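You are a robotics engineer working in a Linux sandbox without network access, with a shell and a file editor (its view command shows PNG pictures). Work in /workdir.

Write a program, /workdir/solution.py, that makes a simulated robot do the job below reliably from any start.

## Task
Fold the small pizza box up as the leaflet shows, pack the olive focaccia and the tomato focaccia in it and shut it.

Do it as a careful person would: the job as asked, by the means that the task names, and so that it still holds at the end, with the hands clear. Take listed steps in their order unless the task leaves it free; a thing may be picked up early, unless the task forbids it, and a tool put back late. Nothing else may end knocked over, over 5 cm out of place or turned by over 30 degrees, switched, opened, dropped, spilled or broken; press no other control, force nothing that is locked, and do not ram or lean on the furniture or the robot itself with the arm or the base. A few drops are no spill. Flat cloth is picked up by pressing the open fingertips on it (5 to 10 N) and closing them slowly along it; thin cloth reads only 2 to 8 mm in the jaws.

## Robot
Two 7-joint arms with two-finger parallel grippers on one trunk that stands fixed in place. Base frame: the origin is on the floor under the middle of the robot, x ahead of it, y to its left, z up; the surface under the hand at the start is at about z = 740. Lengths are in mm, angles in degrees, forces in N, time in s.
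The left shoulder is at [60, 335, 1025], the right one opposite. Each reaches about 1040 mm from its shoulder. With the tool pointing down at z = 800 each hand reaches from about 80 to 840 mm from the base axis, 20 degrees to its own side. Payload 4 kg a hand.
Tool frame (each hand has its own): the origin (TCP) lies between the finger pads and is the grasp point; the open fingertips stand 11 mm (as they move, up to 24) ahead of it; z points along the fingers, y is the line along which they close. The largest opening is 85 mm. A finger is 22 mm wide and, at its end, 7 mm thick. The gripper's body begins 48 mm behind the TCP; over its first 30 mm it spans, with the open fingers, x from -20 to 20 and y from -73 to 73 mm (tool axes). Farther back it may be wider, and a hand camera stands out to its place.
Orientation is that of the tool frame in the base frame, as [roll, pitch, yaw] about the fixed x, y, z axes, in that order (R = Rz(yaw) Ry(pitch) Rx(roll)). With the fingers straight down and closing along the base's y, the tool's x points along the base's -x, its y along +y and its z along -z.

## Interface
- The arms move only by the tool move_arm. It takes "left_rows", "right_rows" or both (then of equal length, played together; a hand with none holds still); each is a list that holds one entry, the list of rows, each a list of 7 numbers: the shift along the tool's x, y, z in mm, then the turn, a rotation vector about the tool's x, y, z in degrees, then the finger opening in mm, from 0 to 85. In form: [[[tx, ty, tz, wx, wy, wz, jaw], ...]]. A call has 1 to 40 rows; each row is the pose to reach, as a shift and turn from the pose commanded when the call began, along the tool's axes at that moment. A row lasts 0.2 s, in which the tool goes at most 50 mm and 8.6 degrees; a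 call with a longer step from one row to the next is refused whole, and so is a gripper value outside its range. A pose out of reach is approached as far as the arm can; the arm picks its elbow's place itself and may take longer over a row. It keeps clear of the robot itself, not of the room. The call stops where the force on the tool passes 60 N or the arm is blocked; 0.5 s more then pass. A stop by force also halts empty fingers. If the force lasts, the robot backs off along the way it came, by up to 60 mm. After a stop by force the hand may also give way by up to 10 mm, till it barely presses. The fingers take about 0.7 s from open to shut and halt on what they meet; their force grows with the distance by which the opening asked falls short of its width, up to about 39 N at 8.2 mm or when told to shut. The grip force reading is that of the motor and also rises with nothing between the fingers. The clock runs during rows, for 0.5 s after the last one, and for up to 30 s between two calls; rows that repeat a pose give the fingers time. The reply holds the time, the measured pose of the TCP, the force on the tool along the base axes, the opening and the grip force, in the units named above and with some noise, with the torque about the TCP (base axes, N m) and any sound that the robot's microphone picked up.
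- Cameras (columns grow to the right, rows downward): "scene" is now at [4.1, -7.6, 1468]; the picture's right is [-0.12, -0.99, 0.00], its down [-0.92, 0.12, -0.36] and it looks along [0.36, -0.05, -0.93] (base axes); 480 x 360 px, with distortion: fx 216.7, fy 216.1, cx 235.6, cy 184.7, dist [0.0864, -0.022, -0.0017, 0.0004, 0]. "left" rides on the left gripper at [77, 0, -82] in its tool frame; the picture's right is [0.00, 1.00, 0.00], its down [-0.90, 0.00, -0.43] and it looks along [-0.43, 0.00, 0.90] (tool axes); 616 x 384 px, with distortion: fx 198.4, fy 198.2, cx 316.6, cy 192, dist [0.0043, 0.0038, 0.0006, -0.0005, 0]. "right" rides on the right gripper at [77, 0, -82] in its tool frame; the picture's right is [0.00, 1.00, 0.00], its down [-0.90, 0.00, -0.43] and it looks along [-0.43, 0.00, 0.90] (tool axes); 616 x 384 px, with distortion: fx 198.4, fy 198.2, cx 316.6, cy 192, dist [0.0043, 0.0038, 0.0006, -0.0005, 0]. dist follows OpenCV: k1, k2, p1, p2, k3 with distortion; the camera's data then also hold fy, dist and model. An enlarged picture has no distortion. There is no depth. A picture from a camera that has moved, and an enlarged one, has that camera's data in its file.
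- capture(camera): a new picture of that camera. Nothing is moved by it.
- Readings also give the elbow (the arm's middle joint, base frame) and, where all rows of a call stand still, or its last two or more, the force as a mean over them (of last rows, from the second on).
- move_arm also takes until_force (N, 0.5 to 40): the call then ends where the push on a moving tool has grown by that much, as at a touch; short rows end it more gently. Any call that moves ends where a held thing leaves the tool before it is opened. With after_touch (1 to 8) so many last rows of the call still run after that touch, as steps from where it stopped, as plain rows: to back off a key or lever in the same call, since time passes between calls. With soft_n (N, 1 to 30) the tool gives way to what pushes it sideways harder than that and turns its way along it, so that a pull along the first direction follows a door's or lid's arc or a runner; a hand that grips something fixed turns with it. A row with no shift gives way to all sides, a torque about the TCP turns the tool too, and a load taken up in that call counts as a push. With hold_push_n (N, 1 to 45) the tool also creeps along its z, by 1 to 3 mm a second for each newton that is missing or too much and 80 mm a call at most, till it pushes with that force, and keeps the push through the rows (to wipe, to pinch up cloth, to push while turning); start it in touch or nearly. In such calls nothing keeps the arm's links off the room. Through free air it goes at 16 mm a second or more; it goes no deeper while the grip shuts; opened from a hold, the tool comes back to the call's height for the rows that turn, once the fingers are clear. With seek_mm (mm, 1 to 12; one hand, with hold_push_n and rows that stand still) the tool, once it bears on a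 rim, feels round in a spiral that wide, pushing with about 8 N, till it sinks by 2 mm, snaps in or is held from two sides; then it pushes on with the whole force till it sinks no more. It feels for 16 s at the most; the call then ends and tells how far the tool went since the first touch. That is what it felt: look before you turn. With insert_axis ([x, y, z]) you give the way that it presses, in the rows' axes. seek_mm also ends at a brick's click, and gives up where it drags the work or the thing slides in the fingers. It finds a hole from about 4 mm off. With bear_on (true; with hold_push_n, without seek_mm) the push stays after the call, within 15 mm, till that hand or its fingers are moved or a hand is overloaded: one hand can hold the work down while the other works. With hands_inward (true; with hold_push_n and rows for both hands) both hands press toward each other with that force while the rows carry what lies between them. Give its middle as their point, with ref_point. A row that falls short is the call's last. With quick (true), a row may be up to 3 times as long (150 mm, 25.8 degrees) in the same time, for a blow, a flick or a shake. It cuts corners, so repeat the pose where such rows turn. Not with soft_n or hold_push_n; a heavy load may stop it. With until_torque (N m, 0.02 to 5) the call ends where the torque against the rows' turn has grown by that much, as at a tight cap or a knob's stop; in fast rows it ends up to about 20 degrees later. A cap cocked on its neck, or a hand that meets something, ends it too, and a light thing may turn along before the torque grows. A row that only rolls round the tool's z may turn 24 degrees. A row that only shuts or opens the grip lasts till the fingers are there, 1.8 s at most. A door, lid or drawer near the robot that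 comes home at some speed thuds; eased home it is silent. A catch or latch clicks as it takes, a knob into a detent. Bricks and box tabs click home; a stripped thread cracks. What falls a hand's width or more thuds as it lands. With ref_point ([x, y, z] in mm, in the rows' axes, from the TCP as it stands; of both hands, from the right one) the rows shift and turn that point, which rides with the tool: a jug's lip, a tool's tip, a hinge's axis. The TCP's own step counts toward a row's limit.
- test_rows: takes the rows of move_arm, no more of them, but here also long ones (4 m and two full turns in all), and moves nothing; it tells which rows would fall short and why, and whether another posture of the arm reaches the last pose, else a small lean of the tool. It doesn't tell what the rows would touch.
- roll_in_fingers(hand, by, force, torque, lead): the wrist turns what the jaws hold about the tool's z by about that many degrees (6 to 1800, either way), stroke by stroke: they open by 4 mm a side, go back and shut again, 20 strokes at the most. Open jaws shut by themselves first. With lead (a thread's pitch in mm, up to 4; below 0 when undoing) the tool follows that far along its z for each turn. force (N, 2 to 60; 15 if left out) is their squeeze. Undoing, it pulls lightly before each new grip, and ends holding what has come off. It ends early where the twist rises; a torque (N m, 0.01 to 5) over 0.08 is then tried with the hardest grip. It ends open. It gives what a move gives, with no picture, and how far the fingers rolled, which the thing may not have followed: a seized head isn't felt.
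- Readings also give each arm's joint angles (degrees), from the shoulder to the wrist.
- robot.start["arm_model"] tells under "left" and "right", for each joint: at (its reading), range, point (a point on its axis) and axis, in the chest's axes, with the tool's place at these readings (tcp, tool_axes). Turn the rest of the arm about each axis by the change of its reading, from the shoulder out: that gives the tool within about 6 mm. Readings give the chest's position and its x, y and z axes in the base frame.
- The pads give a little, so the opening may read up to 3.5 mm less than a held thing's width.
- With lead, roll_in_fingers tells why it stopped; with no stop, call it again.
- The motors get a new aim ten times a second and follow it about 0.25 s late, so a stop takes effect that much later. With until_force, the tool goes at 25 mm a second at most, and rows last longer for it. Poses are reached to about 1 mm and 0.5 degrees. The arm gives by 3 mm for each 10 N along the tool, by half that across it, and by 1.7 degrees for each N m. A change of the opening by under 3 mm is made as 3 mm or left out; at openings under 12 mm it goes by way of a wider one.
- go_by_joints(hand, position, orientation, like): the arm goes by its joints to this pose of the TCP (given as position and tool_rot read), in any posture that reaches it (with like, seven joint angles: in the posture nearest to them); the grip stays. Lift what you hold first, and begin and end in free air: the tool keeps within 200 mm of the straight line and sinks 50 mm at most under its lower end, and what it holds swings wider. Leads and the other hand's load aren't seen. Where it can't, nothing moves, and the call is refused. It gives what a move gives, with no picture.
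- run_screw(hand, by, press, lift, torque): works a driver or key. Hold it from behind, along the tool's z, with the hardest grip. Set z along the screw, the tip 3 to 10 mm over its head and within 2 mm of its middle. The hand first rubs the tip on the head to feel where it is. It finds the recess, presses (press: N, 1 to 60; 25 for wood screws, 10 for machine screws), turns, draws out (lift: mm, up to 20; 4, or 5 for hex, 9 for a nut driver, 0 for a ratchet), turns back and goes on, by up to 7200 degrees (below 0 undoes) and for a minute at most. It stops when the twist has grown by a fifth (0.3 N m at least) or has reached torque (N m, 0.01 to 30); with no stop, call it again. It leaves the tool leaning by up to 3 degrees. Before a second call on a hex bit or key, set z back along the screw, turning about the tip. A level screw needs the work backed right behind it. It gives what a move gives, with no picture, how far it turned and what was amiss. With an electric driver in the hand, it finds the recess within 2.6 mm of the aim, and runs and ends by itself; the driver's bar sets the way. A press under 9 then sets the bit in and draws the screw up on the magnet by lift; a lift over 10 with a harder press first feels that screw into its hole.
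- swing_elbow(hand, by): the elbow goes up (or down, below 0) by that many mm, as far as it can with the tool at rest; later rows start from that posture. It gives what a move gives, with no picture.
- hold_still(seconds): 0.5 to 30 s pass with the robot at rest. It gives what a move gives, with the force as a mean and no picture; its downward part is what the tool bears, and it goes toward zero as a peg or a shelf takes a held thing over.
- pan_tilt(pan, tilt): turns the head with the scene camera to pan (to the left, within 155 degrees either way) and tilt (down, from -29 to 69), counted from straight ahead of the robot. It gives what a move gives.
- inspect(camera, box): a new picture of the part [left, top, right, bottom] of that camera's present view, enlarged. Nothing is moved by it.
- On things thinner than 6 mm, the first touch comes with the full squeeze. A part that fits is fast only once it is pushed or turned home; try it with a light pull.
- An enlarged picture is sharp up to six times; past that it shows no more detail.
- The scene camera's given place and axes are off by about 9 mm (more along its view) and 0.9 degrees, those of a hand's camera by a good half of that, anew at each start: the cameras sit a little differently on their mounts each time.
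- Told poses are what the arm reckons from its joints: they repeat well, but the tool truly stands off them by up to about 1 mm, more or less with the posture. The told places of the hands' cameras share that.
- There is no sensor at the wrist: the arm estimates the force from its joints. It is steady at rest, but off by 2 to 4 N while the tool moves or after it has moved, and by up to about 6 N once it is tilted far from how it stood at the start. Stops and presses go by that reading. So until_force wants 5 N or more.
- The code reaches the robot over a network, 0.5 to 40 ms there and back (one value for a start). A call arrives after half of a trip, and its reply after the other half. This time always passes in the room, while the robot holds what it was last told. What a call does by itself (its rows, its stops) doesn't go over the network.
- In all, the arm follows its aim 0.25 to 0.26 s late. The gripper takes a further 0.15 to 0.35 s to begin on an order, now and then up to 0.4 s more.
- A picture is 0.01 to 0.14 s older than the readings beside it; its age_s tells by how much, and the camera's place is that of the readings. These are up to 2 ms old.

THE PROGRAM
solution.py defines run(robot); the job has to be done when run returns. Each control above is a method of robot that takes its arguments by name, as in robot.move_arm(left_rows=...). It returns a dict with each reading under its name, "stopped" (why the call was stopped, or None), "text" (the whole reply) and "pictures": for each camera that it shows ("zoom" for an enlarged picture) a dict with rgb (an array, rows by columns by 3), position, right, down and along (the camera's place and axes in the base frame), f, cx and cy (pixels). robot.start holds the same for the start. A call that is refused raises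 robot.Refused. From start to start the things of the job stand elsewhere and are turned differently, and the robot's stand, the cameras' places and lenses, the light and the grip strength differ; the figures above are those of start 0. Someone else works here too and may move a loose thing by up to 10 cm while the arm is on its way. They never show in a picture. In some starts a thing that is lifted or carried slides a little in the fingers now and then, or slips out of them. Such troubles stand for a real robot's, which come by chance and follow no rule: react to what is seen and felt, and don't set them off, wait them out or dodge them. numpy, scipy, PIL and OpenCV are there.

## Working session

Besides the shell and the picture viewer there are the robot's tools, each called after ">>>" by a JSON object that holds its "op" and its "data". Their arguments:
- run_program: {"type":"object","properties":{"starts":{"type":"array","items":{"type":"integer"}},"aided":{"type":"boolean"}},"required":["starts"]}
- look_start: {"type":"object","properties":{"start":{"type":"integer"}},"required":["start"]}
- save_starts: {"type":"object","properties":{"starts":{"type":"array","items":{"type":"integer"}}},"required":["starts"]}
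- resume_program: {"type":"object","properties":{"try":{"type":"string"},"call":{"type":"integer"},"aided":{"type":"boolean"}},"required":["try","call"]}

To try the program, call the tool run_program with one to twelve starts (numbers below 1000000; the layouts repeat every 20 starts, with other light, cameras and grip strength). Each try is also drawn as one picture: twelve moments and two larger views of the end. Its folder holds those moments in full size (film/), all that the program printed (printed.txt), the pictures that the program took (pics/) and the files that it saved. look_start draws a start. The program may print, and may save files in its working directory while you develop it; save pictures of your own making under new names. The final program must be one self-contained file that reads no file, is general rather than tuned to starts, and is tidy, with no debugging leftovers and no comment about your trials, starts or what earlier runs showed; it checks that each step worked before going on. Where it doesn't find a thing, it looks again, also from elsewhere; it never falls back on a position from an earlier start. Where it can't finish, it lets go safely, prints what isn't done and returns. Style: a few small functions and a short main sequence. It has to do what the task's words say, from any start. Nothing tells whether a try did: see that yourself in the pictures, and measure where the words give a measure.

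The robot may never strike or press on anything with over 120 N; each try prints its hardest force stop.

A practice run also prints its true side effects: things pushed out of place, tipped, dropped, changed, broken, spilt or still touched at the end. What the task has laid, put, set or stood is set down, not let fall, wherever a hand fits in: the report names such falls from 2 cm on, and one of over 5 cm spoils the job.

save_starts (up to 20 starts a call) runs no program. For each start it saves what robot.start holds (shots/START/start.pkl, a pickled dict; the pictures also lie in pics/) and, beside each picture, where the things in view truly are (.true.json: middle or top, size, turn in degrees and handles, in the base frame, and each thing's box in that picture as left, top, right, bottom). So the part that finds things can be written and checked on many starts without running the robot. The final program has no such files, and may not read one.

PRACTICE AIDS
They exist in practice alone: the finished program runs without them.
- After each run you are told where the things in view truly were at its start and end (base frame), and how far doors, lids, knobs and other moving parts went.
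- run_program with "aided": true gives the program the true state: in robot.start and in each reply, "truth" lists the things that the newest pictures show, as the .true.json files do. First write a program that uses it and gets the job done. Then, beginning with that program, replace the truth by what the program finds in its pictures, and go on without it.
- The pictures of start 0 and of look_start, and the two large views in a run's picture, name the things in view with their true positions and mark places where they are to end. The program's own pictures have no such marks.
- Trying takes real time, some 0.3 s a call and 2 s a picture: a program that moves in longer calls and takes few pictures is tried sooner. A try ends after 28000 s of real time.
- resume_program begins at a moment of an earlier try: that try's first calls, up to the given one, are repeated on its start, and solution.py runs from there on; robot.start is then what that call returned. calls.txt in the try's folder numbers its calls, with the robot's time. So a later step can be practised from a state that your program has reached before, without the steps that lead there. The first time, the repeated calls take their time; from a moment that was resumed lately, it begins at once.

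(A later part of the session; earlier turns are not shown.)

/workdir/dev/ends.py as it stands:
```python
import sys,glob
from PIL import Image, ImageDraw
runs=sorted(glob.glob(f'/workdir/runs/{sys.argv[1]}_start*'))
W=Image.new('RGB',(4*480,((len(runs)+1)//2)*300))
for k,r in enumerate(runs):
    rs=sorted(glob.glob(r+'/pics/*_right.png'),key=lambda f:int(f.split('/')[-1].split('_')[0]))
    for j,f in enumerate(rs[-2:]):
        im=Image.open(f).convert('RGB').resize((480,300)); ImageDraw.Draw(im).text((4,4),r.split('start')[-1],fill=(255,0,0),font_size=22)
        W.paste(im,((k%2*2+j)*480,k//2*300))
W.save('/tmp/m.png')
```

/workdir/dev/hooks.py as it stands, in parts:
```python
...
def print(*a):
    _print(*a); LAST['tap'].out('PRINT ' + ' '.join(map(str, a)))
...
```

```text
truly, at the start (base frame, mm): small pizza box middle [502.0, 124.0, 741.0], turned -93.0 degrees; olive focaccia middle [619.0, -170.0, 758.0], turned -163.0 degrees; small pizza box inside top [504.0, 124.0, 743.0], turned -93.0 degrees; tomato focaccia middle [540.0, -198.0, 758.0], turned -159.0 degrees; focaccia board middle [579.0, -184.0, 744.0], turned -161.0 degrees; small pizza box front wall middle [396.0, 130.0, 741.0], turned to -0.0 degrees (shut 90.0, open 0.0); small pizza box wall top middle [368.0, 132.0, 741.0], turned to -0.0 degrees (shut 90.0, open 0.0); small pizza box left front ear middle [402.0, 244.0, 741.0], turned to -0.0 degrees (shut 90.0, open 0.0); small pizza box inner wall middle [341.0, 134.0, 741.0], turned to -0.0 degrees (shut 90.0, open 0.0); small pizza box left side middle [509.0, 237.0, 741.0], turned to 0.0 degrees (shut 90.0, open 0.0); small pizza box right front ear middle [388.0, 17.0, 741.0], turned to -0.0 degrees (shut 90.0, open 0.0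); small pizza box right side middle [496.0, 11.0, 741.0], turned to 0.0 degrees (shut 90.0, open 0.0); small pizza box right back ear middle [601.0, 4.0, 741.0], turned to 0.0 degrees (shut 90.0, open 0.0); small pizza box back wall middle [608.0, 118.0, 741.0], turned to -0.0 degrees (shut 90.0, open 0.0); small pizza box left back ear middle [615.0, 231.0, 741.0], turned to 0.0 degrees (shut 90.0, open 0.0); small pizza box right lid wing middle [706.0, 8.0, 741.0], turned to 0.0 degrees (shut 90.0, open 0.0)
truly, at the end (base frame, mm): small pizza box middle [408.0, 51.0, 741.0], turned -77.0 degrees; small pizza box inside top [410.0, 52.0, 743.0], turned -77.0 degrees; small pizza box right lid wing middle [430.0, -28.0, 768.0], turned to 95.9 degrees (shut 90.0, open 0.0); small pizza box right side middle [428.0, -36.0, 766.0], turned to 89.6 degrees (shut 90.0, open 0.0); small pizza box left lid wing middle [394.0, 133.0, 768.0], turned to 95.7 degrees (shut 90.0, open 0.0); small pizza box lid middle [415.0, 53.0, 787.0], turned to 94.3 degrees (shut 90.0, open 0.0); small pizza box left side middle [389.0, 138.0, 766.0], turned to 89.6 degrees (shut 90.0, open 0.0); small pizza box back wall middle [488.0, 70.0, 766.0], turned to 88.2 degrees (shut 90.0, open 0.0); small pizza box wall top middle [332.0, 34.0, 791.0], turned to 86.1 degrees (shut 90.0, open 0.0); focaccia board middle [579.0, -184.0, 744.0], turned -161.0 degrees; small pizza box inner wall middle [335.0, 35.0, 767.0], turned to 93.1 degrees (shut 90.0, open 0.0); small pizza box lid flap middle [339.0, 36.0, 764.0], turned to 85.6 degrees (shut 90.0, open 0.0); small pizza box front wall middle [328.0, 33.0, 766.0], turned to 89.4 degrees (shut 90.0, open 0.0); pizza box leaflet middle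 [727.0, 513.0, 873.0], turned -105.0 degrees
truly, parts that move: small pizza box front wall turns from 90 (shut) to 0 (open) degrees: -0 at the start, -0 to 90.6 on the way, 89.4 at the end; small pizza box wall top turns from 90 (shut) to 0 (open) degrees: -0 at the start, -0.5 to 89.8 on the way, 86.1 at the end; small pizza box left front ear turns from 90 (shut) to 0 (open) degrees: -0 at the start, -53.9 to 145.8 on the way, 89.6 at the end; small pizza box inner wall turns from 90 (shut) to 0 (open) degrees: -0 at the start, -1.1 to 142.8 on the way, 93.1 at the end; small pizza box left side turns from 90 (shut) to 0 (open) degrees: 0 at the start, 0 to 153 on the way, 89.6 at the end; small pizza box right front ear turns from 90 (shut) to 0 (open) degrees: -0 at the start, -69.6 to 146.5 on the way, 89.6 at the end; small pizza box right side turns from 90 (shut) to 0 (open) degrees: 0 at the start, 0 to 157.6 on the way, 89.6 at the end; small pizza box right back ear turns from 90 (shut) to 0 (open) degrees: 0 at the start, -69.5 to 172 on the way, 89.5 at the end
curl_front: the edge of the inner wall slipped off the finger

start 123: the program ran to its end; ended at 660 s after 380 calls; force stops 0; side effects: none; picture: runs/060_start123/film.png
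truly, at the start (base frame, mm): small pizza box middle [376.0, 197.0, 741.0], turned -10.0 degrees; olive focaccia middle [340.0, -131.0, 758.0], turned 66.0 degrees; small pizza box inside top [377.0, 199.0, 743.0], turned -10.0 degrees; tomato focaccia middle [371.0, -53.0, 758.0], turned 70.0 degrees; small pizza box right lid wing middle [513.0, 388.0, 741.0], turned to 0.0 degrees (shut 90.0, open 0.0); small pizza box right back ear middle [506.0, 283.0, 741.0], turned to 0.0 degrees (shut 90.0, open 0.0); pizza box leaflet middle [740.0, 555.0, 873.0], turned -97.0 degrees; small pizza box lid middle [411.0, 402.0, 741.0], turned to 0.0 degrees (shut 90.0, open 0.0); focaccia board middle [356.0, -92.0, 744.0], turned 68.0 degrees; small pizza box lid flap middle [427.0, 497.0, 741.0], turned to 0.0 degrees (shut 90.0, open 0.0); small pizza box back wall middle [394.0, 302.0, 741.0], turned to -0.0 degrees (shut 90.0, open 0.0); small pizza box right front ear middle [471.0, 73.0, 741.0], turned to -0.0 degrees (shut 90.0, open 0.0); small yellow t-shirt middle [648.0, -361.0, 772.0], its own corners (two of the hem, then the upper outer ends) [[569.0, -365.0, 741.0], [641.0, -357.0, 741.0], [697.0, -459.0, 741.0], [593.0, -284.0, 741.0]], the middle of its top edge [732.0, -384.0, 745.0], 21% lying open; small pizza box right side middle [489.0, 179.0, 741.0], turned to 0.0 degrees (shut 90.0, open 0.0); small pizza box inner wall middle [350.0, 38.0, 741.0], turned to -0.0 degrees (shut 90.0, open 0.0); small pizza box wall top middle [354.0, 65.0, 741.0], turned to -0.0 degrees (shut 90.0, open 0.0)
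truly, at the end (base frame, mm): small pizza box middle [391.0, 145.0, 741.0], turned -88.0 degrees; small pizza box inside top [393.0, 145.0, 743.0], turned -88.0 degrees; small pizza box right lid wing middle [399.0, 63.0, 768.0], turned to 95.8 degrees (shut 90.0, open 0.0); small pizza box right side middle [395.0, 56.0, 766.0], turned to 89.7 degrees (shut 90.0, open 0.0); small pizza box left lid wing middle [393.0, 228.0, 768.0], turned to 95.7 degrees (shut 90.0, open 0.0); small pizza box left side middle [388.0, 234.0, 766.0], turned to 89.7 degrees (shut 90.0, open 0.0); small pizza box lid middle [398.0, 146.0, 787.0], turned to 94.7 degrees (shut 90.0, open 0.0); small pizza box back wall middle [474.0, 148.0, 766.0], turned to 87.8 degrees (shut 90.0, open 0.0); focaccia board middle [356.0, -92.0, 744.0], turned 68.0 degrees; small pizza box wall top middle [313.0, 143.0, 791.0], turned to 88.7 degrees (shut 90.0, open 0.0); small pizza box lid flap middle [321.0, 143.0, 764.0], turned to 85.1 degrees (shut 90.0, open 0.0); small pizza box inner wall middle [317.0, 143.0, 767.0], turned to 90.5 degrees (shut 90.0, open 0.0); small pizza box front wall middle [310.0, 143.0, 766.0], turned to 89.4 degrees (shut 90.0, open 0.0); pizza box leaflet middle [740.0, 555.0, 873.0], turned -97.0 degrees; small yellow t-shirt middle [648.0, -361.0, 772.0], its own corners (two of the hem, then the upper outer ends) [[569.0, -365.0, 741.0], [641.0, -357.0, 741.0], [697.0, -459.0, 741.0], [593.0, -284.0, 741.0]], the middle of its top edge [732.0, -384.0, 745.0], 21% lying open
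truly, parts that move: small pizza box right lid wing turns from 90 (shut) to 0 (open) degrees: 0 at the start, 0 to 172 on the way, 95.8 at the end; small pizza box right back ear turns from 90 (shut) to 0 (open) degrees: 0 at the start, -46.3 to 172 on the way, 90.5 at the end; small pizza box lid turns from 90 (shut) to 0 (open) degrees: 0 at the start, -0.6 to 94.7 on the way, 94.7 at the end; small pizza box lid flap turns from 90 (shut) to 0 (open) degrees: 0 at the start, 0 to 117.2 on the way, 85.1 at the end; small pizza box back wall turns from 90 (shut) to 0 (open) degrees: -0 at the start, -1.6 to 90.7 on the way, 87.8 at the end; small pizza box right front ear turns from 90 (shut) to 0 (open) degrees: -0 at the start, -46.3 to 146.3 on the way, 89.6 at the end; small pizza box right side turns from 90 (shut) to 0 (open) degrees: 0 at the start, 0 to 150.7 on the way, 89.7 at the end; small pizza box inner wall turns from 90 (shut) to 0 (open) degrees: -0 at the start, -0 to 133.4 on the way, 90.5 at the end

start 129: the program ran to its end; ended at 646 s after 348 calls; force stops 0; side effects: none; picture: runs/060_start129/film.png
truly, at the start (base frame, mm): small pizza box middle [506.0, 229.0, 741.0], turned -94.0 degrees; olive focaccia middle [586.0, -69.0, 758.0], turned 74.0 degrees; small pizza box inside top [507.0, 229.0, 743.0], turned -94.0 degrees; tomato focaccia middle [606.0, 13.0, 758.0], turned 78.0 degrees; focaccia board middle [596.0, -28.0, 744.0], turned 76.0 degrees; small pizza box left side middle [514.0, 342.0, 741.0], turned to 0.0 degrees (shut 90.0, open 0.0); small pizza box front wall middle [400.0, 237.0, 741.0], turned to -0.0 degrees (shut 90.0, open 0.0); small pizza box left front ear middle [407.0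, 350.0, 741.0], turned to -0.0 degrees (shut 90.0, open 0.0); small pizza box wall top middle [372.0, 239.0, 741.0], turned to -0.0 degrees (shut 90.0, open 0.0); small pizza box inner wall middle [344.0, 241.0, 741.0], turned to -0.0 degrees (shut 90.0, open 0.0); small pizza box right side middle [497.0, 116.0, 741.0], turned to 0.0 degrees (shut 90.0, open 0.0); small pizza box right back ear middle [603.0, 108.0, 741.0], turned to 0.0 degrees (shut 90.0, open 0.0); small pizza box back wall middle [612.0, 221.0, 741.0], turned to -0.0 degrees (shut 90.0, open 0.0); small pizza box left back ear middle [619.0, 335.0, 741.0], turned to 0.0 degrees (shut 90.0, open 0.0); small yellow t-shirt middle [748.0, -361.0, 772.0], its own corners (two of the hem, then the upper outer ends) [[669.0, -365.0, 741.0], [741.0, -357.0, 741.0], [797.0, -459.0, 741.0], [693.0, -284.0, 741.0]], the middle of its top edge [832.0, -384.0, 745.0], 21% lying open; small pizza box right front ear middle [390.0, 124.0, 741.0], turned to -0.0 degrees (shut 90.0, open 0.0)
truly, at the end (base frame, mm): small pizza box middle [409.0, 259.0, 741.0], turned -100.0 degrees; small pizza box inside top [411.0, 259.0, 743.0], turned -100.0 degrees; small pizza box left lid wing middle [428.0, 340.0, 768.0], turned to 96.4 degrees (shut 90.0, open 0.0); small pizza box left side middle [424.0, 347.0, 766.0], turned to 90.1 degrees (shut 90.0, open 0.0); small pizza box right lid wing middle [400.0, 177.0, 768.0], turned to 95.5 degrees (shut 90.0, open 0.0); small pizza box right side middle [394.0, 171.0, 766.0], turned to 90.1 degrees (shut 90.0, open 0.0); small pizza box lid middle [416.0, 258.0, 787.0], turned to 94.8 degrees (shut 90.0, open 0.0); small pizza box back wall middle [490.0, 245.0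, 766.0], turned to 87.6 degrees (shut 90.0, open 0.0); small pizza box wall top middle [332.0, 272.0, 790.0], turned to 94.8 degrees (shut 90.0, open 0.0); small pizza box lid flap middle [340.0, 271.0, 764.0], turned to 84.8 degrees (shut 90.0, open 0.0); small pizza box inner wall middle [335.0, 272.0, 766.0], turned to 84.3 degrees (shut 90.0, open 0.0); small pizza box front wall middle [328.0, 273.0, 766.0], turned to 89.4 degrees (shut 90.0, open 0.0); focaccia board middle [596.0, -28.0, 744.0], turned 76.0 degrees; pizza box leaflet middle [751.0, 602.0, 873.0], turned -85.0 degrees
truly, parts that move: small pizza box left side turns from 90 (shut) to 0 (open) degrees: 0 at the start, 0 to 154.7 on the way, 90.1 at the end; small pizza box front wall turns from 90 (shut) to 0 (open) degrees: -0 at the start, -0 to 90.5 on the way, 89.4 at the end; small pizza box left front ear turns from 90 (shut) to 0 (open) degrees: -0 at the start, -58.6 to 147.9 on the way, 89.6 at the end; small pizza box wall top turns from 90 (shut) to 0 (open) degrees: -0 at the start, -0 to 138.9 on the way, 94.8 at the end; small pizza box inner wall turns from 90 (shut) to 0 (open) degrees: -0 at the start, -0 to 109.4 on the way, 84.3 at the end; small pizza box right side turns from 90 (shut) to 0 (open) degrees: 0 at the start, 0 to 157.8 on the way, 90.1 at the end; small pizza box right back ear turns from 90 (shut) to 0 (open) degrees: 0 at the start, -69 to 171.8 on the way, 89.6 at the end; small pizza box back wall turns from 90 (shut) to 0 (open) degrees: -0 at the start, -0.3 to 90.7 on the way, 87.6 at the end

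start 136: the program ran to its end; ended at 678 s after 365 calls; force stops 0; side effects: none; picture: runs/060_start136/film.png
truly, at the start (base frame, mm): small pizza box middle [493.0, 309.0, 741.0], turned -87.0 degrees; olive focaccia middle [479.0, -7.0, 758.0], turned 106.0 degrees; small pizza box inside top [495.0, 310.0, 743.0], turned -87.0 degrees; tomato focaccia middle [453.0, 73.0, 758.0], turned 110.0 degrees; small yellow t-shirt middle [648.0, -310.0, 772.0], its own corners (two of the hem, then the upper outer ends) [[569.0, -315.0, 741.0], [641.0, -307.0, 741.0], [697.0, -409.0, 741.0], [593.0, -234.0, 741.0]], the middle of its top edge [732.0, -333.0, 745.0], 21% lying open; small pizza box front wall middle [387.0, 305.0, 741.0], turned to -0.0 degrees (shut 90.0, open 0.0); small pizza box wall top middle [359.0, 303.0, 741.0], turned to -0.0 degrees (shut 90.0, open 0.0); small pizza box left front ear middle [381.0, 418.0, 741.0], turned to -0.0 degrees (shut 90.0, open 0.0); small pizza box inner wall middle [332.0, 302.0, 741.0], turned to 0.0 degrees (shut 90.0, open 0.0); small pizza box left side middle [488.0, 423.0, 741.0], turned to 0.0 degrees (shut 90.0, open 0.0); small pizza box right front ear middle [391.0, 191.0, 741.0], turned to -0.0 degrees (shut 90.0, open 0.0); small pizza box right side middle [499.0, 196.0, 741.0], turned to 0.0 degrees (shut 90.0, open 0.0); small pizza box back wall middle [600.0, 314.0, 741.0], turned to -0.0 degrees (shut 90.0, open 0.0); small pizza box left back ear middle [594.0, 428.0, 741.0], turned to 0.0 degrees (shut 90.0, open 0.0); small pizza box right back ear middle [604.0, 201.0, 741.0], turned to 0.0 degrees (shut 90.0, open 0.0); small pizza box lid middle [700.0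, 319.0, 741.0], turned to 0.0 degrees (shut 90.0, open 0.0)
truly, at the end (base frame, mm): small pizza box middle [378.0, 289.0, 741.0], turned -100.0 degrees; small pizza box inside top [380.0, 289.0, 743.0], turned -100.0 degrees; small pizza box left lid wing middle [398.0, 370.0, 768.0], turned to 95.6 degrees (shut 90.0, open 0.0); small pizza box left side middle [394.0, 377.0, 766.0], turned to 89.6 degrees (shut 90.0, open 0.0); small pizza box right lid wing middle [368.0, 207.0, 768.0], turned to 95.6 degrees (shut 90.0, open 0.0); small pizza box right side middle [362.0, 202.0, 766.0], turned to 89.6 degrees (shut 90.0, open 0.0); small pizza box lid middle [385.0, 288.0, 787.0], turned to 94.7 degrees (shut 90.0, open 0.0); focaccia board middle [466.0, 33.0, 744.0], turned 108.0 degrees; small pizza box back wall middle [459.0, 274.0, 766.0], turned to 87.7 degrees (shut 90.0, open 0.0); small pizza box wall top middle [301.0, 304.0, 791.0], turned to 87.1 degrees (shut 90.0, open 0.0); small pizza box inner wall middle [305.0, 303.0, 767.0], turned to 92.0 degrees (shut 90.0, open 0.0); small pizza box lid flap middle [309.0, 302.0, 764.0], turned to 85.0 degrees (shut 90.0, open 0.0); small pizza box front wall middle [298.0, 304.0, 766.0], turned to 89.4 degrees (shut 90.0, open 0.0); small pizza box right front ear middle [290.0, 245.0, 766.0], turned to 89.6 degrees (shut 90.0, open 0.0); pizza box leaflet middle [706.0, 660.0, 873.0], turned -89.0 degrees
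truly, parts that move: small pizza box front wall turns from 90 (shut) to 0 (open) degrees: -0 at the start, -0 to 90.6 on the way, 89.4 at the end; small pizza box wall top turns from 90 (shut) to 0 (open) degrees: -0 at the start, -0 to 90.9 on the way, 87.1 at the end; small pizza box left front ear turns from 90 (shut) to 0 (open) degrees: -0 at the start, -41.7 to 147.4 on the way, 89.6 at the end; small pizza box inner wall turns from 90 (shut) to 0 (open) degrees: 0 at the start, 0 to 144.6 on the way, 92 at the end; small pizza box left side turns from 90 (shut) to 0 (open) degrees: 0 at the start, 0 to 150.6 on the way, 89.6 at the end; small pizza box right front ear turns from 90 (shut) to 0 (open) degrees: -0 at the start, -56.3 to 144 on the way, 89.6 at the end; small pizza box right side turns from 90 (shut) to 0 (open) degrees: 0 at the start, 0 to 153.8 on the way, 89.6 at the end; small pizza box back wall turns from 90 (shut) to 0 (open) degrees: -0 at the start, -1.2 to 90.7 on the way, 87.7 at the end
```

```bash
cd /workdir; cmp solution.py dev/final_v2.py && echo same; python3 dev/ends.py 060; for r in runs/060_*; do echo "$r: $(cat $r/printed.txt | tr '\n' '|' | cut -c1-120) right pics $(ls $r/pics/*_right.png | wc -l) left $(ls $r/pics/*_left.png | wc -l) scene $(ls $r/pics/*_scene.png | wc -l) waits $(grep -c hold_still $r/calls.txt)"; done
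```

```text
same
runs/060_start100:  right pics 29 left 20 scene 7 waits 9
runs/060_start105:  right pics 28 left 19 scene 7 waits 9
runs/060_start108:  right pics 29 left 20 scene 7 waits 10
runs/060_start111:  right pics 28 left 19 scene 7 waits 9
runs/060_start114:  right pics 28 left 19 scene 7 waits 9
runs/060_start117:  right pics 28 left 19 scene 7 waits 9
runs/060_start118:  right pics 29 left 20 scene 7 waits 9
runs/060_start119:  right pics 29 left 19 scene 7 waits 9
runs/060_start121: curl_front: the edge of the inner wall slipped off the finger| right pics 31 left 21 scene 7 waits 10
runs/060_start123:  right pics 34 left 25 scene 7 waits 9
runs/060_start129:  right pics 31 left 20 scene 7 waits 10
runs/060_start136:  right pics 31 left 22 scene 7 waits 10
```

View /tmp/m.png

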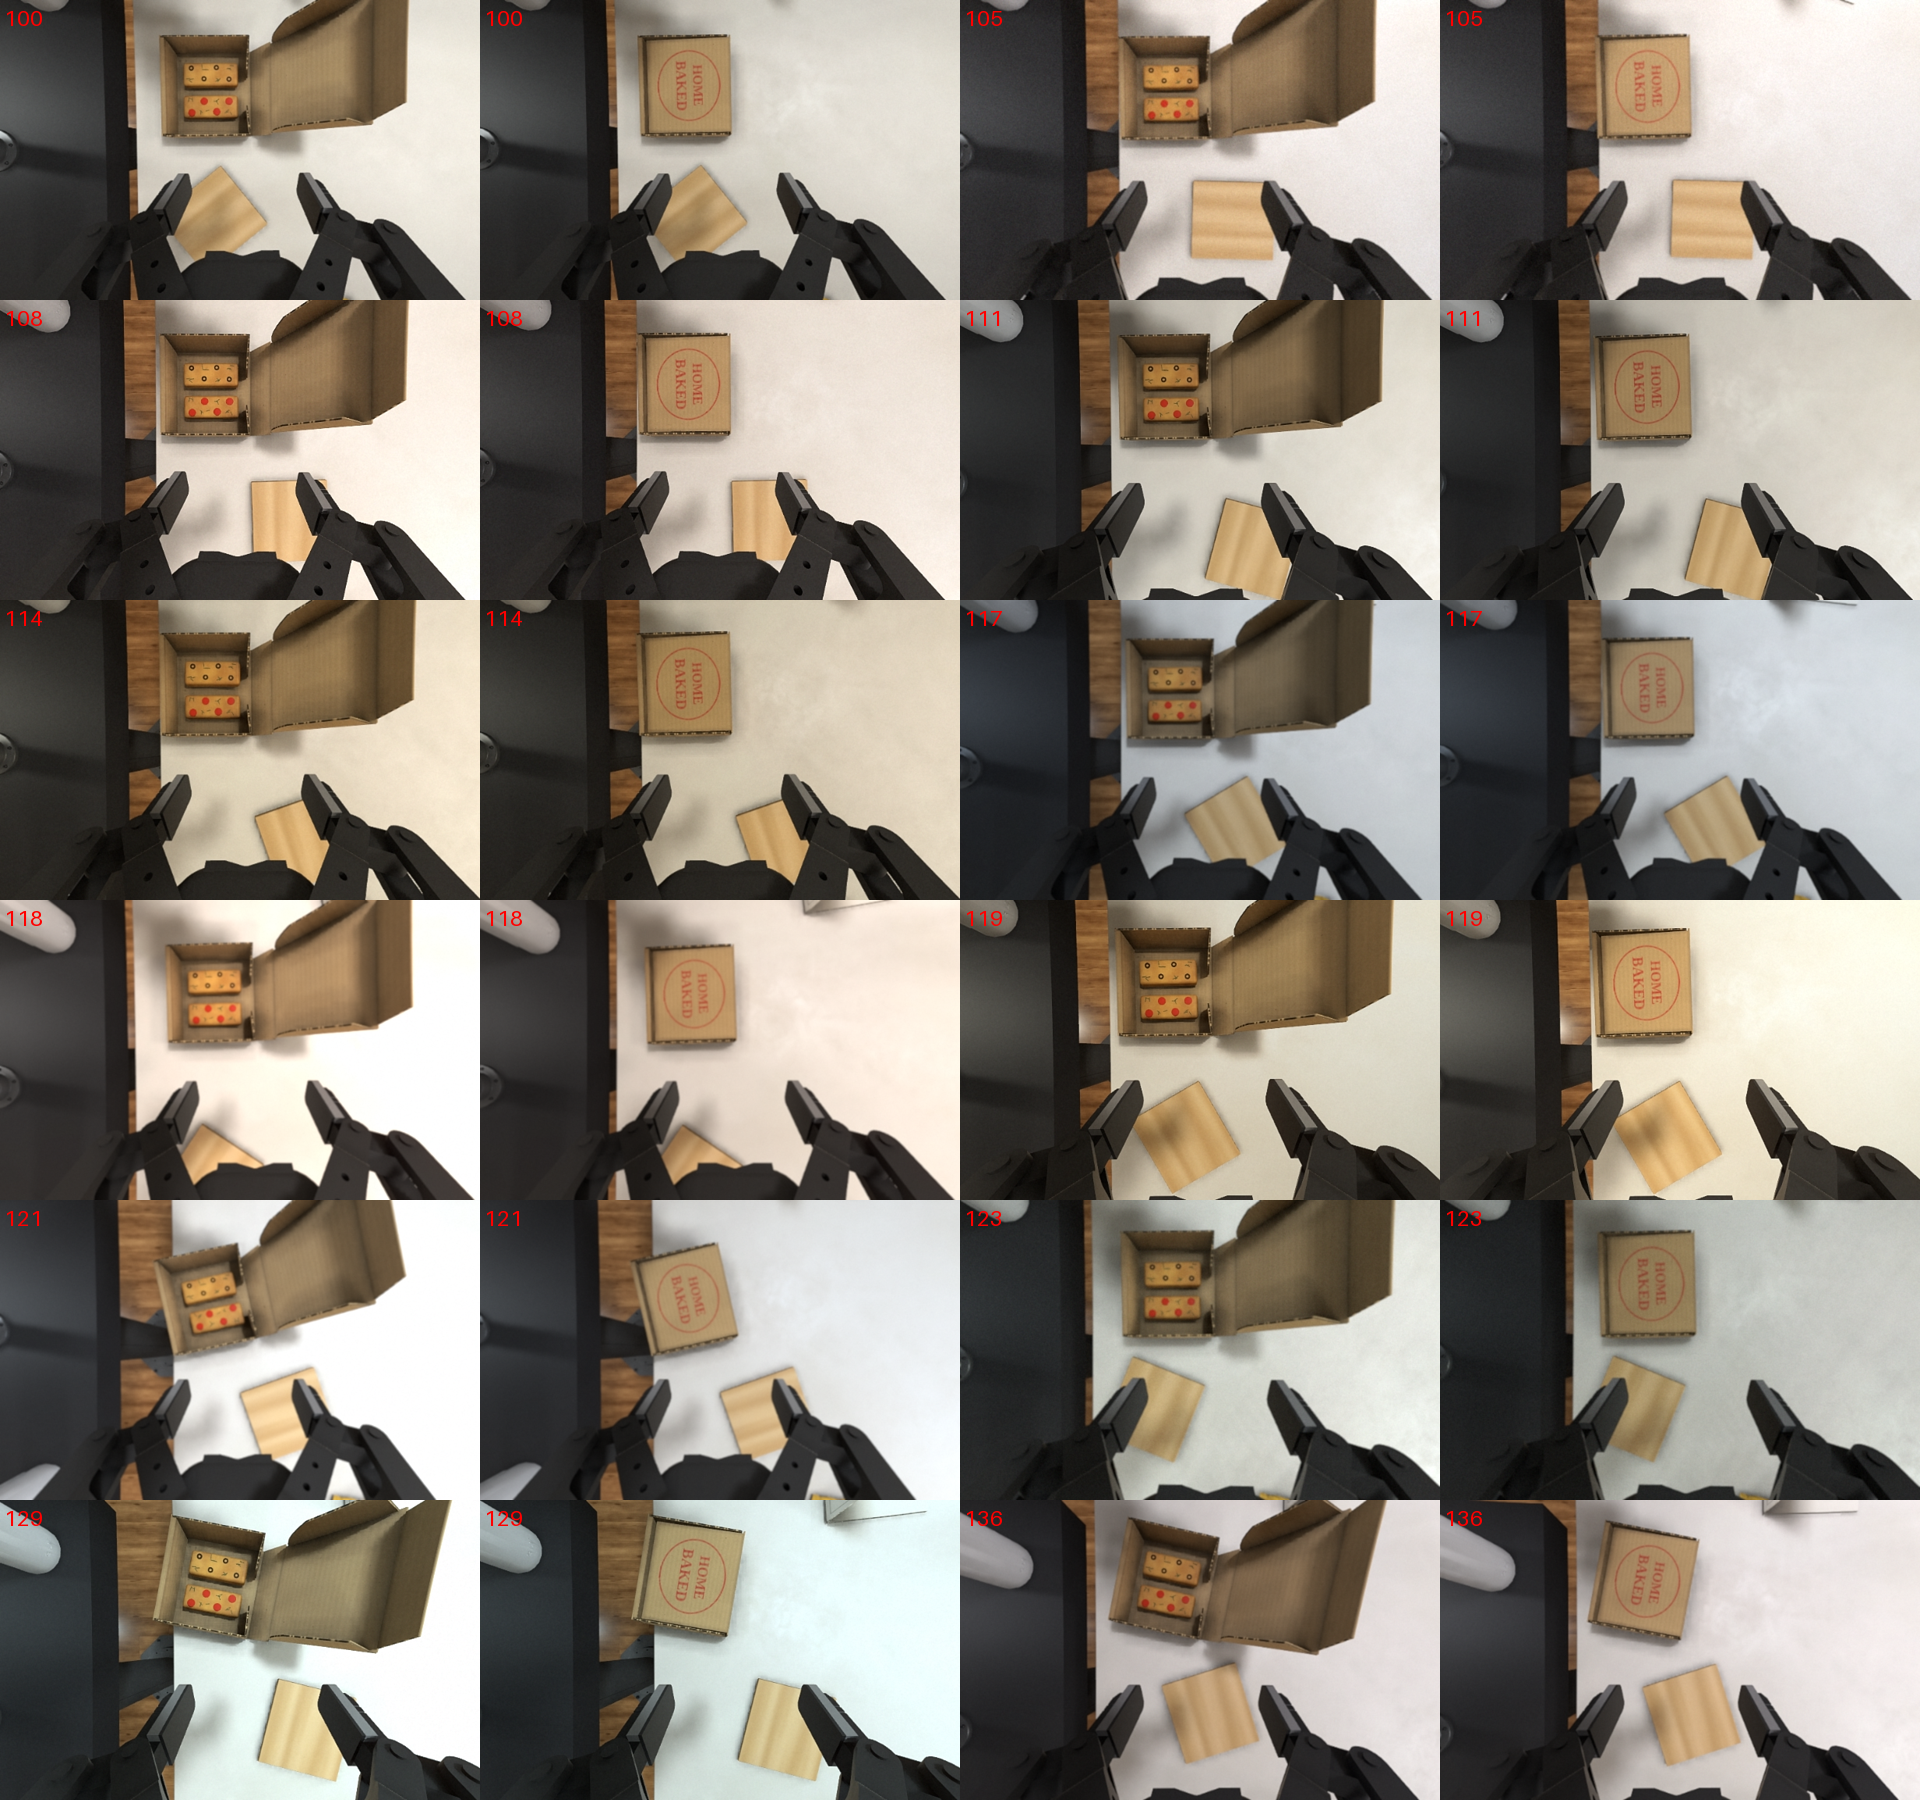

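```bash
cd /workdir && cmp solution.py dev/final_v2.py && echo same && python -c "import ast;ast.parse(open('solution.py').read());print('parses')" && grep -nE "truth|open\(|pickle|imwrite|np\.save|np\.load" solution.py; ls; ls -d */ | head; find . -maxdepth 3 -type d -name '*060*' | head -20
```

```text
same
parses
__pycache__
dev
pics
runs
shots
solution.py
src
start0
__pycache__/
dev/
pics/
runs/
shots/
src/
start0/
./runs/060_start111
./runs/060_start119
./runs/060_start105
./runs/060_start136
./runs/060_start100
./runs/060_start108
./runs/060_start118
./runs/060_start114
./runs/060_start121
./runs/060_start123
./runs/060_start117
./runs/060_start129
```

```bash
cd /workdir && grep -nE "^def |^class |hold_still|print\(" solution.py | head -150
```

```text
28:class Snag(Exception):
34:def sin(degrees):
38:def cos(degrees):
42:def unit(vector):
46:def spin(axis, degrees):
50:def pose(position, rotation=np.eye(3)):
56:def planar(x, y, yaw, z=0.):
60:def place_of(frame):
65:def change_to(frame, place):
71:def apply(frame, points):
75:def carried(places, points):
82:def grid(*axes):
86:def mirrored(half):
113:def panel_frames(box, folds):
122:def slabs(box, folds):
128:def lid_point(wall, lid, along, inward=0.):
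143:def lean(toward, degrees, camera):
150:def tip(jaw):
155:def tips_at(frame, rotation, jaw, point, offset=(0, 0)):
160:def pad_at(frame, rotation, jaw, point, toward):
165:def shifted(waypoint, shift):
169:def with_jaw(waypoint, jaw):
173:def to_coordinates(hand, tool):
182:def from_coordinates(values):
187:def step_between(start, end):
193:class Arms:
214:        self.state = self.robot.hold_still(seconds=seconds)
311:def map_points(z):
317:def fill(shape, polygons):
325:def sample(image, pixels):
329:class View:
369:def search_box(views, box, folds, reach, turns):
386:def outline_points(view, corners):
406:def find_edges(view, corners, reach):
422:def nudge(values):
426:def fit_box(views, box, folds, loose=(), cameras=()):
459:def read_folds(evidence, box, assumed, meant):
473:def explain(views, edge, box, folds, meant):
483:def patches(mask, smallest, largest):
490:def find_table_edge(view):
501:def depth_on_table(edge, points):
512:def find_leaflet(view, edge):
522:def find_focaccias(view, top, around, reach):
549:def footprint(folds):
557:class Room:
579:        outline = carried(places, footprint(folds))
606:        spare = np.minimum(self.clearance(carried(places, footprint(folds))).min(axis=-1),
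622:def side_work():
634:def lid_work():
650:class Job:
696:def find_blank(job):
715:def survey(job, views):
722:def drag_blank(job, place):
737:def carry_tray(job, place):
749:def make_room(job, work, shift):
764:def holder(job, toward, degrees, camera, jaw, x, y):
768:def crease(job, name, hand, hold, width, top, middle=(0, 0), pause=0, tilt=24, stance=(5, 50)):
803:def fold_side(job, s):
808:def fold_ears(job, s):
825:def base_holder(job):
829:def curl_front(job):
834:def front_pad(job, y, z, degrees, jaw):
840:def raise_front(job):
855:def pinch_front(job, z, degrees, gap, jaw):
860:def double_front(job):
880:def lock_front(job):
895:def fold_front(job):
902:def fold_wing(job, s):
907:def fold_flap(job):
913:def tuck_back_ear(job, s):
925:def raise_back(job):
959:def across(frame, z, jaw):
965:def within_box(job, frame):
969:def in_box(job, frame):
973:def in_slot(job, frame, slot):
978:def focaccias_near(view, top, point, reach):
987:def loose_focaccias(job, count):
1004:def shove_aside(job, frame, others):
1015:def pick(job, frame):
1038:def lay_down(job, way):
1045:def place(job, slot):
1059:def pack(job):
1073:            print(f'Packing: {snag}')
1081:def back_finger(job, point, degrees):
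1086:def lower_lid(job):
1114:def tuck_flap(job):
1132:def shut(job):
1139:def fold(job, step, arguments, usual, least, by_feel=False):
1149:            print(f'{step.__name__}: {snag}')
1158:def look_round(job):
1162:def fold_tray(job):
1173:def fold_lid(job):
1181:def shut_box(job):
1185:def run(robot):
1194:            print(f'Not done: {", ".join(list(stages)[done:])} ({snag})')
```

```bash
cd /workdir && sed -n 764,802p solution.py; sed -n 1136,1195p solution.py; for s in 100 108 129 136; do echo "== $s"; cat runs/060_start$s/printed.txt; grep -n "hold_still" runs/060_start$s/calls.txt | cut -c1-120; done
```

```text
def holder(job, toward, degrees, camera, jaw, x, y):
    return lambda z: tips_at(job.box, lean(toward, degrees, camera), jaw, [x, y, z])


def crease(job, name, hand, hold, width, top, middle=(0, 0), pause=0, tilt=24, stance=(5, 50)):
    """Lift a flat panel by its edge with one finger pad and bend it over to about top degrees."""
    arms, now = job.arms, job.folds.get(name, 0)
    _, pivot, away, _ = PANELS[name]
    hinge = planar(*np.add(pivot, middle), np.degrees(np.arctan2(away[1], away[0])))
    outside, low, radius = width * cos(now) + 9, max(width * sin(now) - 18, 2), .68 * width

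    def pad(x, z, degrees=5, jaw=50):
        return pad_at(job.box @ hinge, lean([1, 0], degrees, [0, sum(away)]), jaw, [x, 0, z], [1, 0])

    def edge(angle, bite, drop, *stance):
        return pad(width * cos(angle) - bite, width * sin(angle) - drop, *stance)

    def face(angle):
        degrees, jaw = (np.interp(angle, [90, 135], span) for span in ([8, tilt], [50, 34]))
        return pad(radius * cos(angle + 6), 1.5 + radius * sin(angle + 6), degrees, jaw)

    job.hold_down(OTHER[hand], hold, 38, hand, lambda z: pad(outside, z, *stance), [3 * away[0], 3 * away[1], 0])
    if now < 12:
        arms.move(hand, [pad(outside, z, *stance) for z in (6, -3.5)], step=7)
        arms.move(hand, [edge(0, 14, 3.5, *stance)], step=5)
        arms.move(hand, [edge(angle, 14, 3.5, *stance) for angle in range(4, 45, 4)])
        if arms.force(hand) @ (job.box @ hinge)[:3, 0] < 5:
            raise Snag(f'the edge of the {name} slipped off the finger')
    arms.move(hand, [pad(outside - 1, low + 20), pad(outside - 1, low)], step=12)
    arms.move(hand, [pad(max(outside - 16, 16), low),
                     *(edge(angle, 8, width * .29) for angle in range(26, 67, 8) if angle > now),
                     *map(face, np.linspace(85, min(top, 138), 6))], step=7)
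    if top > 138:
        arms.move(hand, [pad(-radius, z, tilt, 34) for z in (16, np.interp(top, [150, 165, 172], [14, 0, -4]))], step=3)
    if pause:
        arms.wait(pause)
    arms.move(hand, [face(min(top, 130)), pad(0, radius, 10), pad(27, radius, 5), pad(28, 75, 5)], step=14)



# ---------------------------------------------------------------- the job

def fold(job, step, arguments, usual, least, by_feel=False):
    """Repeat a step until its creases, which it brings to about the usual angles, are seen at the least ones.

    A step whose result is partly hidden, and so judged by feel, must also have run without a snag.
    """
    for _ in range(4):
        felt_right = True
        try:
            step(job, *arguments)
        except Snag as snag:
            print(f'{step.__name__}: {snag}')
            job.arms.let_go()
            felt_right = not by_feel
        job.look(usual)
        if felt_right and all(job.folds[name] >= angle for name, angle in zip(usual, least)):
            return
    raise Snag(f'{step.__name__} did not take')


def look_round(job):
    survey(job, find_blank(job))


def fold_tray(job):
    make_room(job, side_work(), drag_blank)
    for s, side in SIDE.items():
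        fold(job, fold_side, [s], {f'{side} side': 86, f'{side} front ear': -18, f'{side} back ear': -18}, [77])
    for s, side in SIDE.items():
        fold(job, fold_ears, [s], {f'{side} front ear': 74, f'{side} back ear': 74, f'{side} side': 82}, [50, 50])
    fold(job, curl_front, [], {'inner wall': 86}, [62])
    fold(job, fold_front, [], {'front wall': 90}, [78], by_feel=True)
    job.folds.update(dict.fromkeys(('front wall', 'left side', 'right side'), 90))


def fold_lid(job):
    make_room(job, lid_work(), carry_tray)
    for s, side in SIDE.items():
        fold(job, fold_wing, [s], {f'{side} lid wing': 96}, [90])
    fold(job, fold_flap, [], {'lid flap': 56}, [36])
    fold(job, raise_back, [], {'back wall': 42, 'lid': 8, 'lid flap': 44}, [22])


def shut_box(job):
    fold(job, shut, [], {'back wall': 87, 'lid': 94, 'lid flap': 86}, [78, 84])


def run(robot):
    job = Job(robot)
    stages = {'find the box': look_round, 'fold the tray': fold_tray, 'fold the lid': fold_lid,
              'pack the focaccias': pack, 'shut the box': shut_box}
    for done, stage in enumerate(stages.values()):
        try:
            stage(job)
        except (Snag, robot.Refused) as snag:
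            job.arms.let_go()
            print(f'Not done: {", ".join(list(stages)[done:])} ({snag})')
            return
== 100
44:44 87.3 s hold_still
63:63 127.2 s hold_still
115:115 237.6 s hold_still
151:151 292.5 s hold_still
179:179 339.2 s hold_still
198:198 376.1 s hold_still
229:229 438.6 s hold_still
236:236 454.3 s hold_still
252:252 488.7 s hold_still
== 108
36:36 76.0 s hold_still
52:52 109.8 s hold_still
71:71 151.8 s hold_still
123:123 260.8 s hold_still
158:158 313.8 s hold_still
186:186 360.0 s hold_still
205:205 397.7 s hold_still
236:236 460.2 s hold_still
243:243 475.6 s hold_still
259:259 509.3 s hold_still
== 129
36:36 74.7 s hold_still
52:52 110.1 s hold_still
71:71 151.1 s hold_still
123:123 264.6 s hold_still
159:159 320.8 s hold_still
187:187 368.0 s hold_still
206:206 406.1 s hold_still
237:237 467.5 s hold_still
244:244 482.9 s hold_still
260:260 516.7 s hold_still
== 136
52:52 88.0 s hold_still
68:68 123.1 s hold_still
87:87 165.2 s hold_still
139:139 280.4 s hold_still
175:175 338.1 s hold_still
203:203 384.0 s hold_still
222:222 423.3 s hold_still
253:253 483.5 s hold_still
260:260 498.9 s hold_still
276:276 533.6 s hold_still
```

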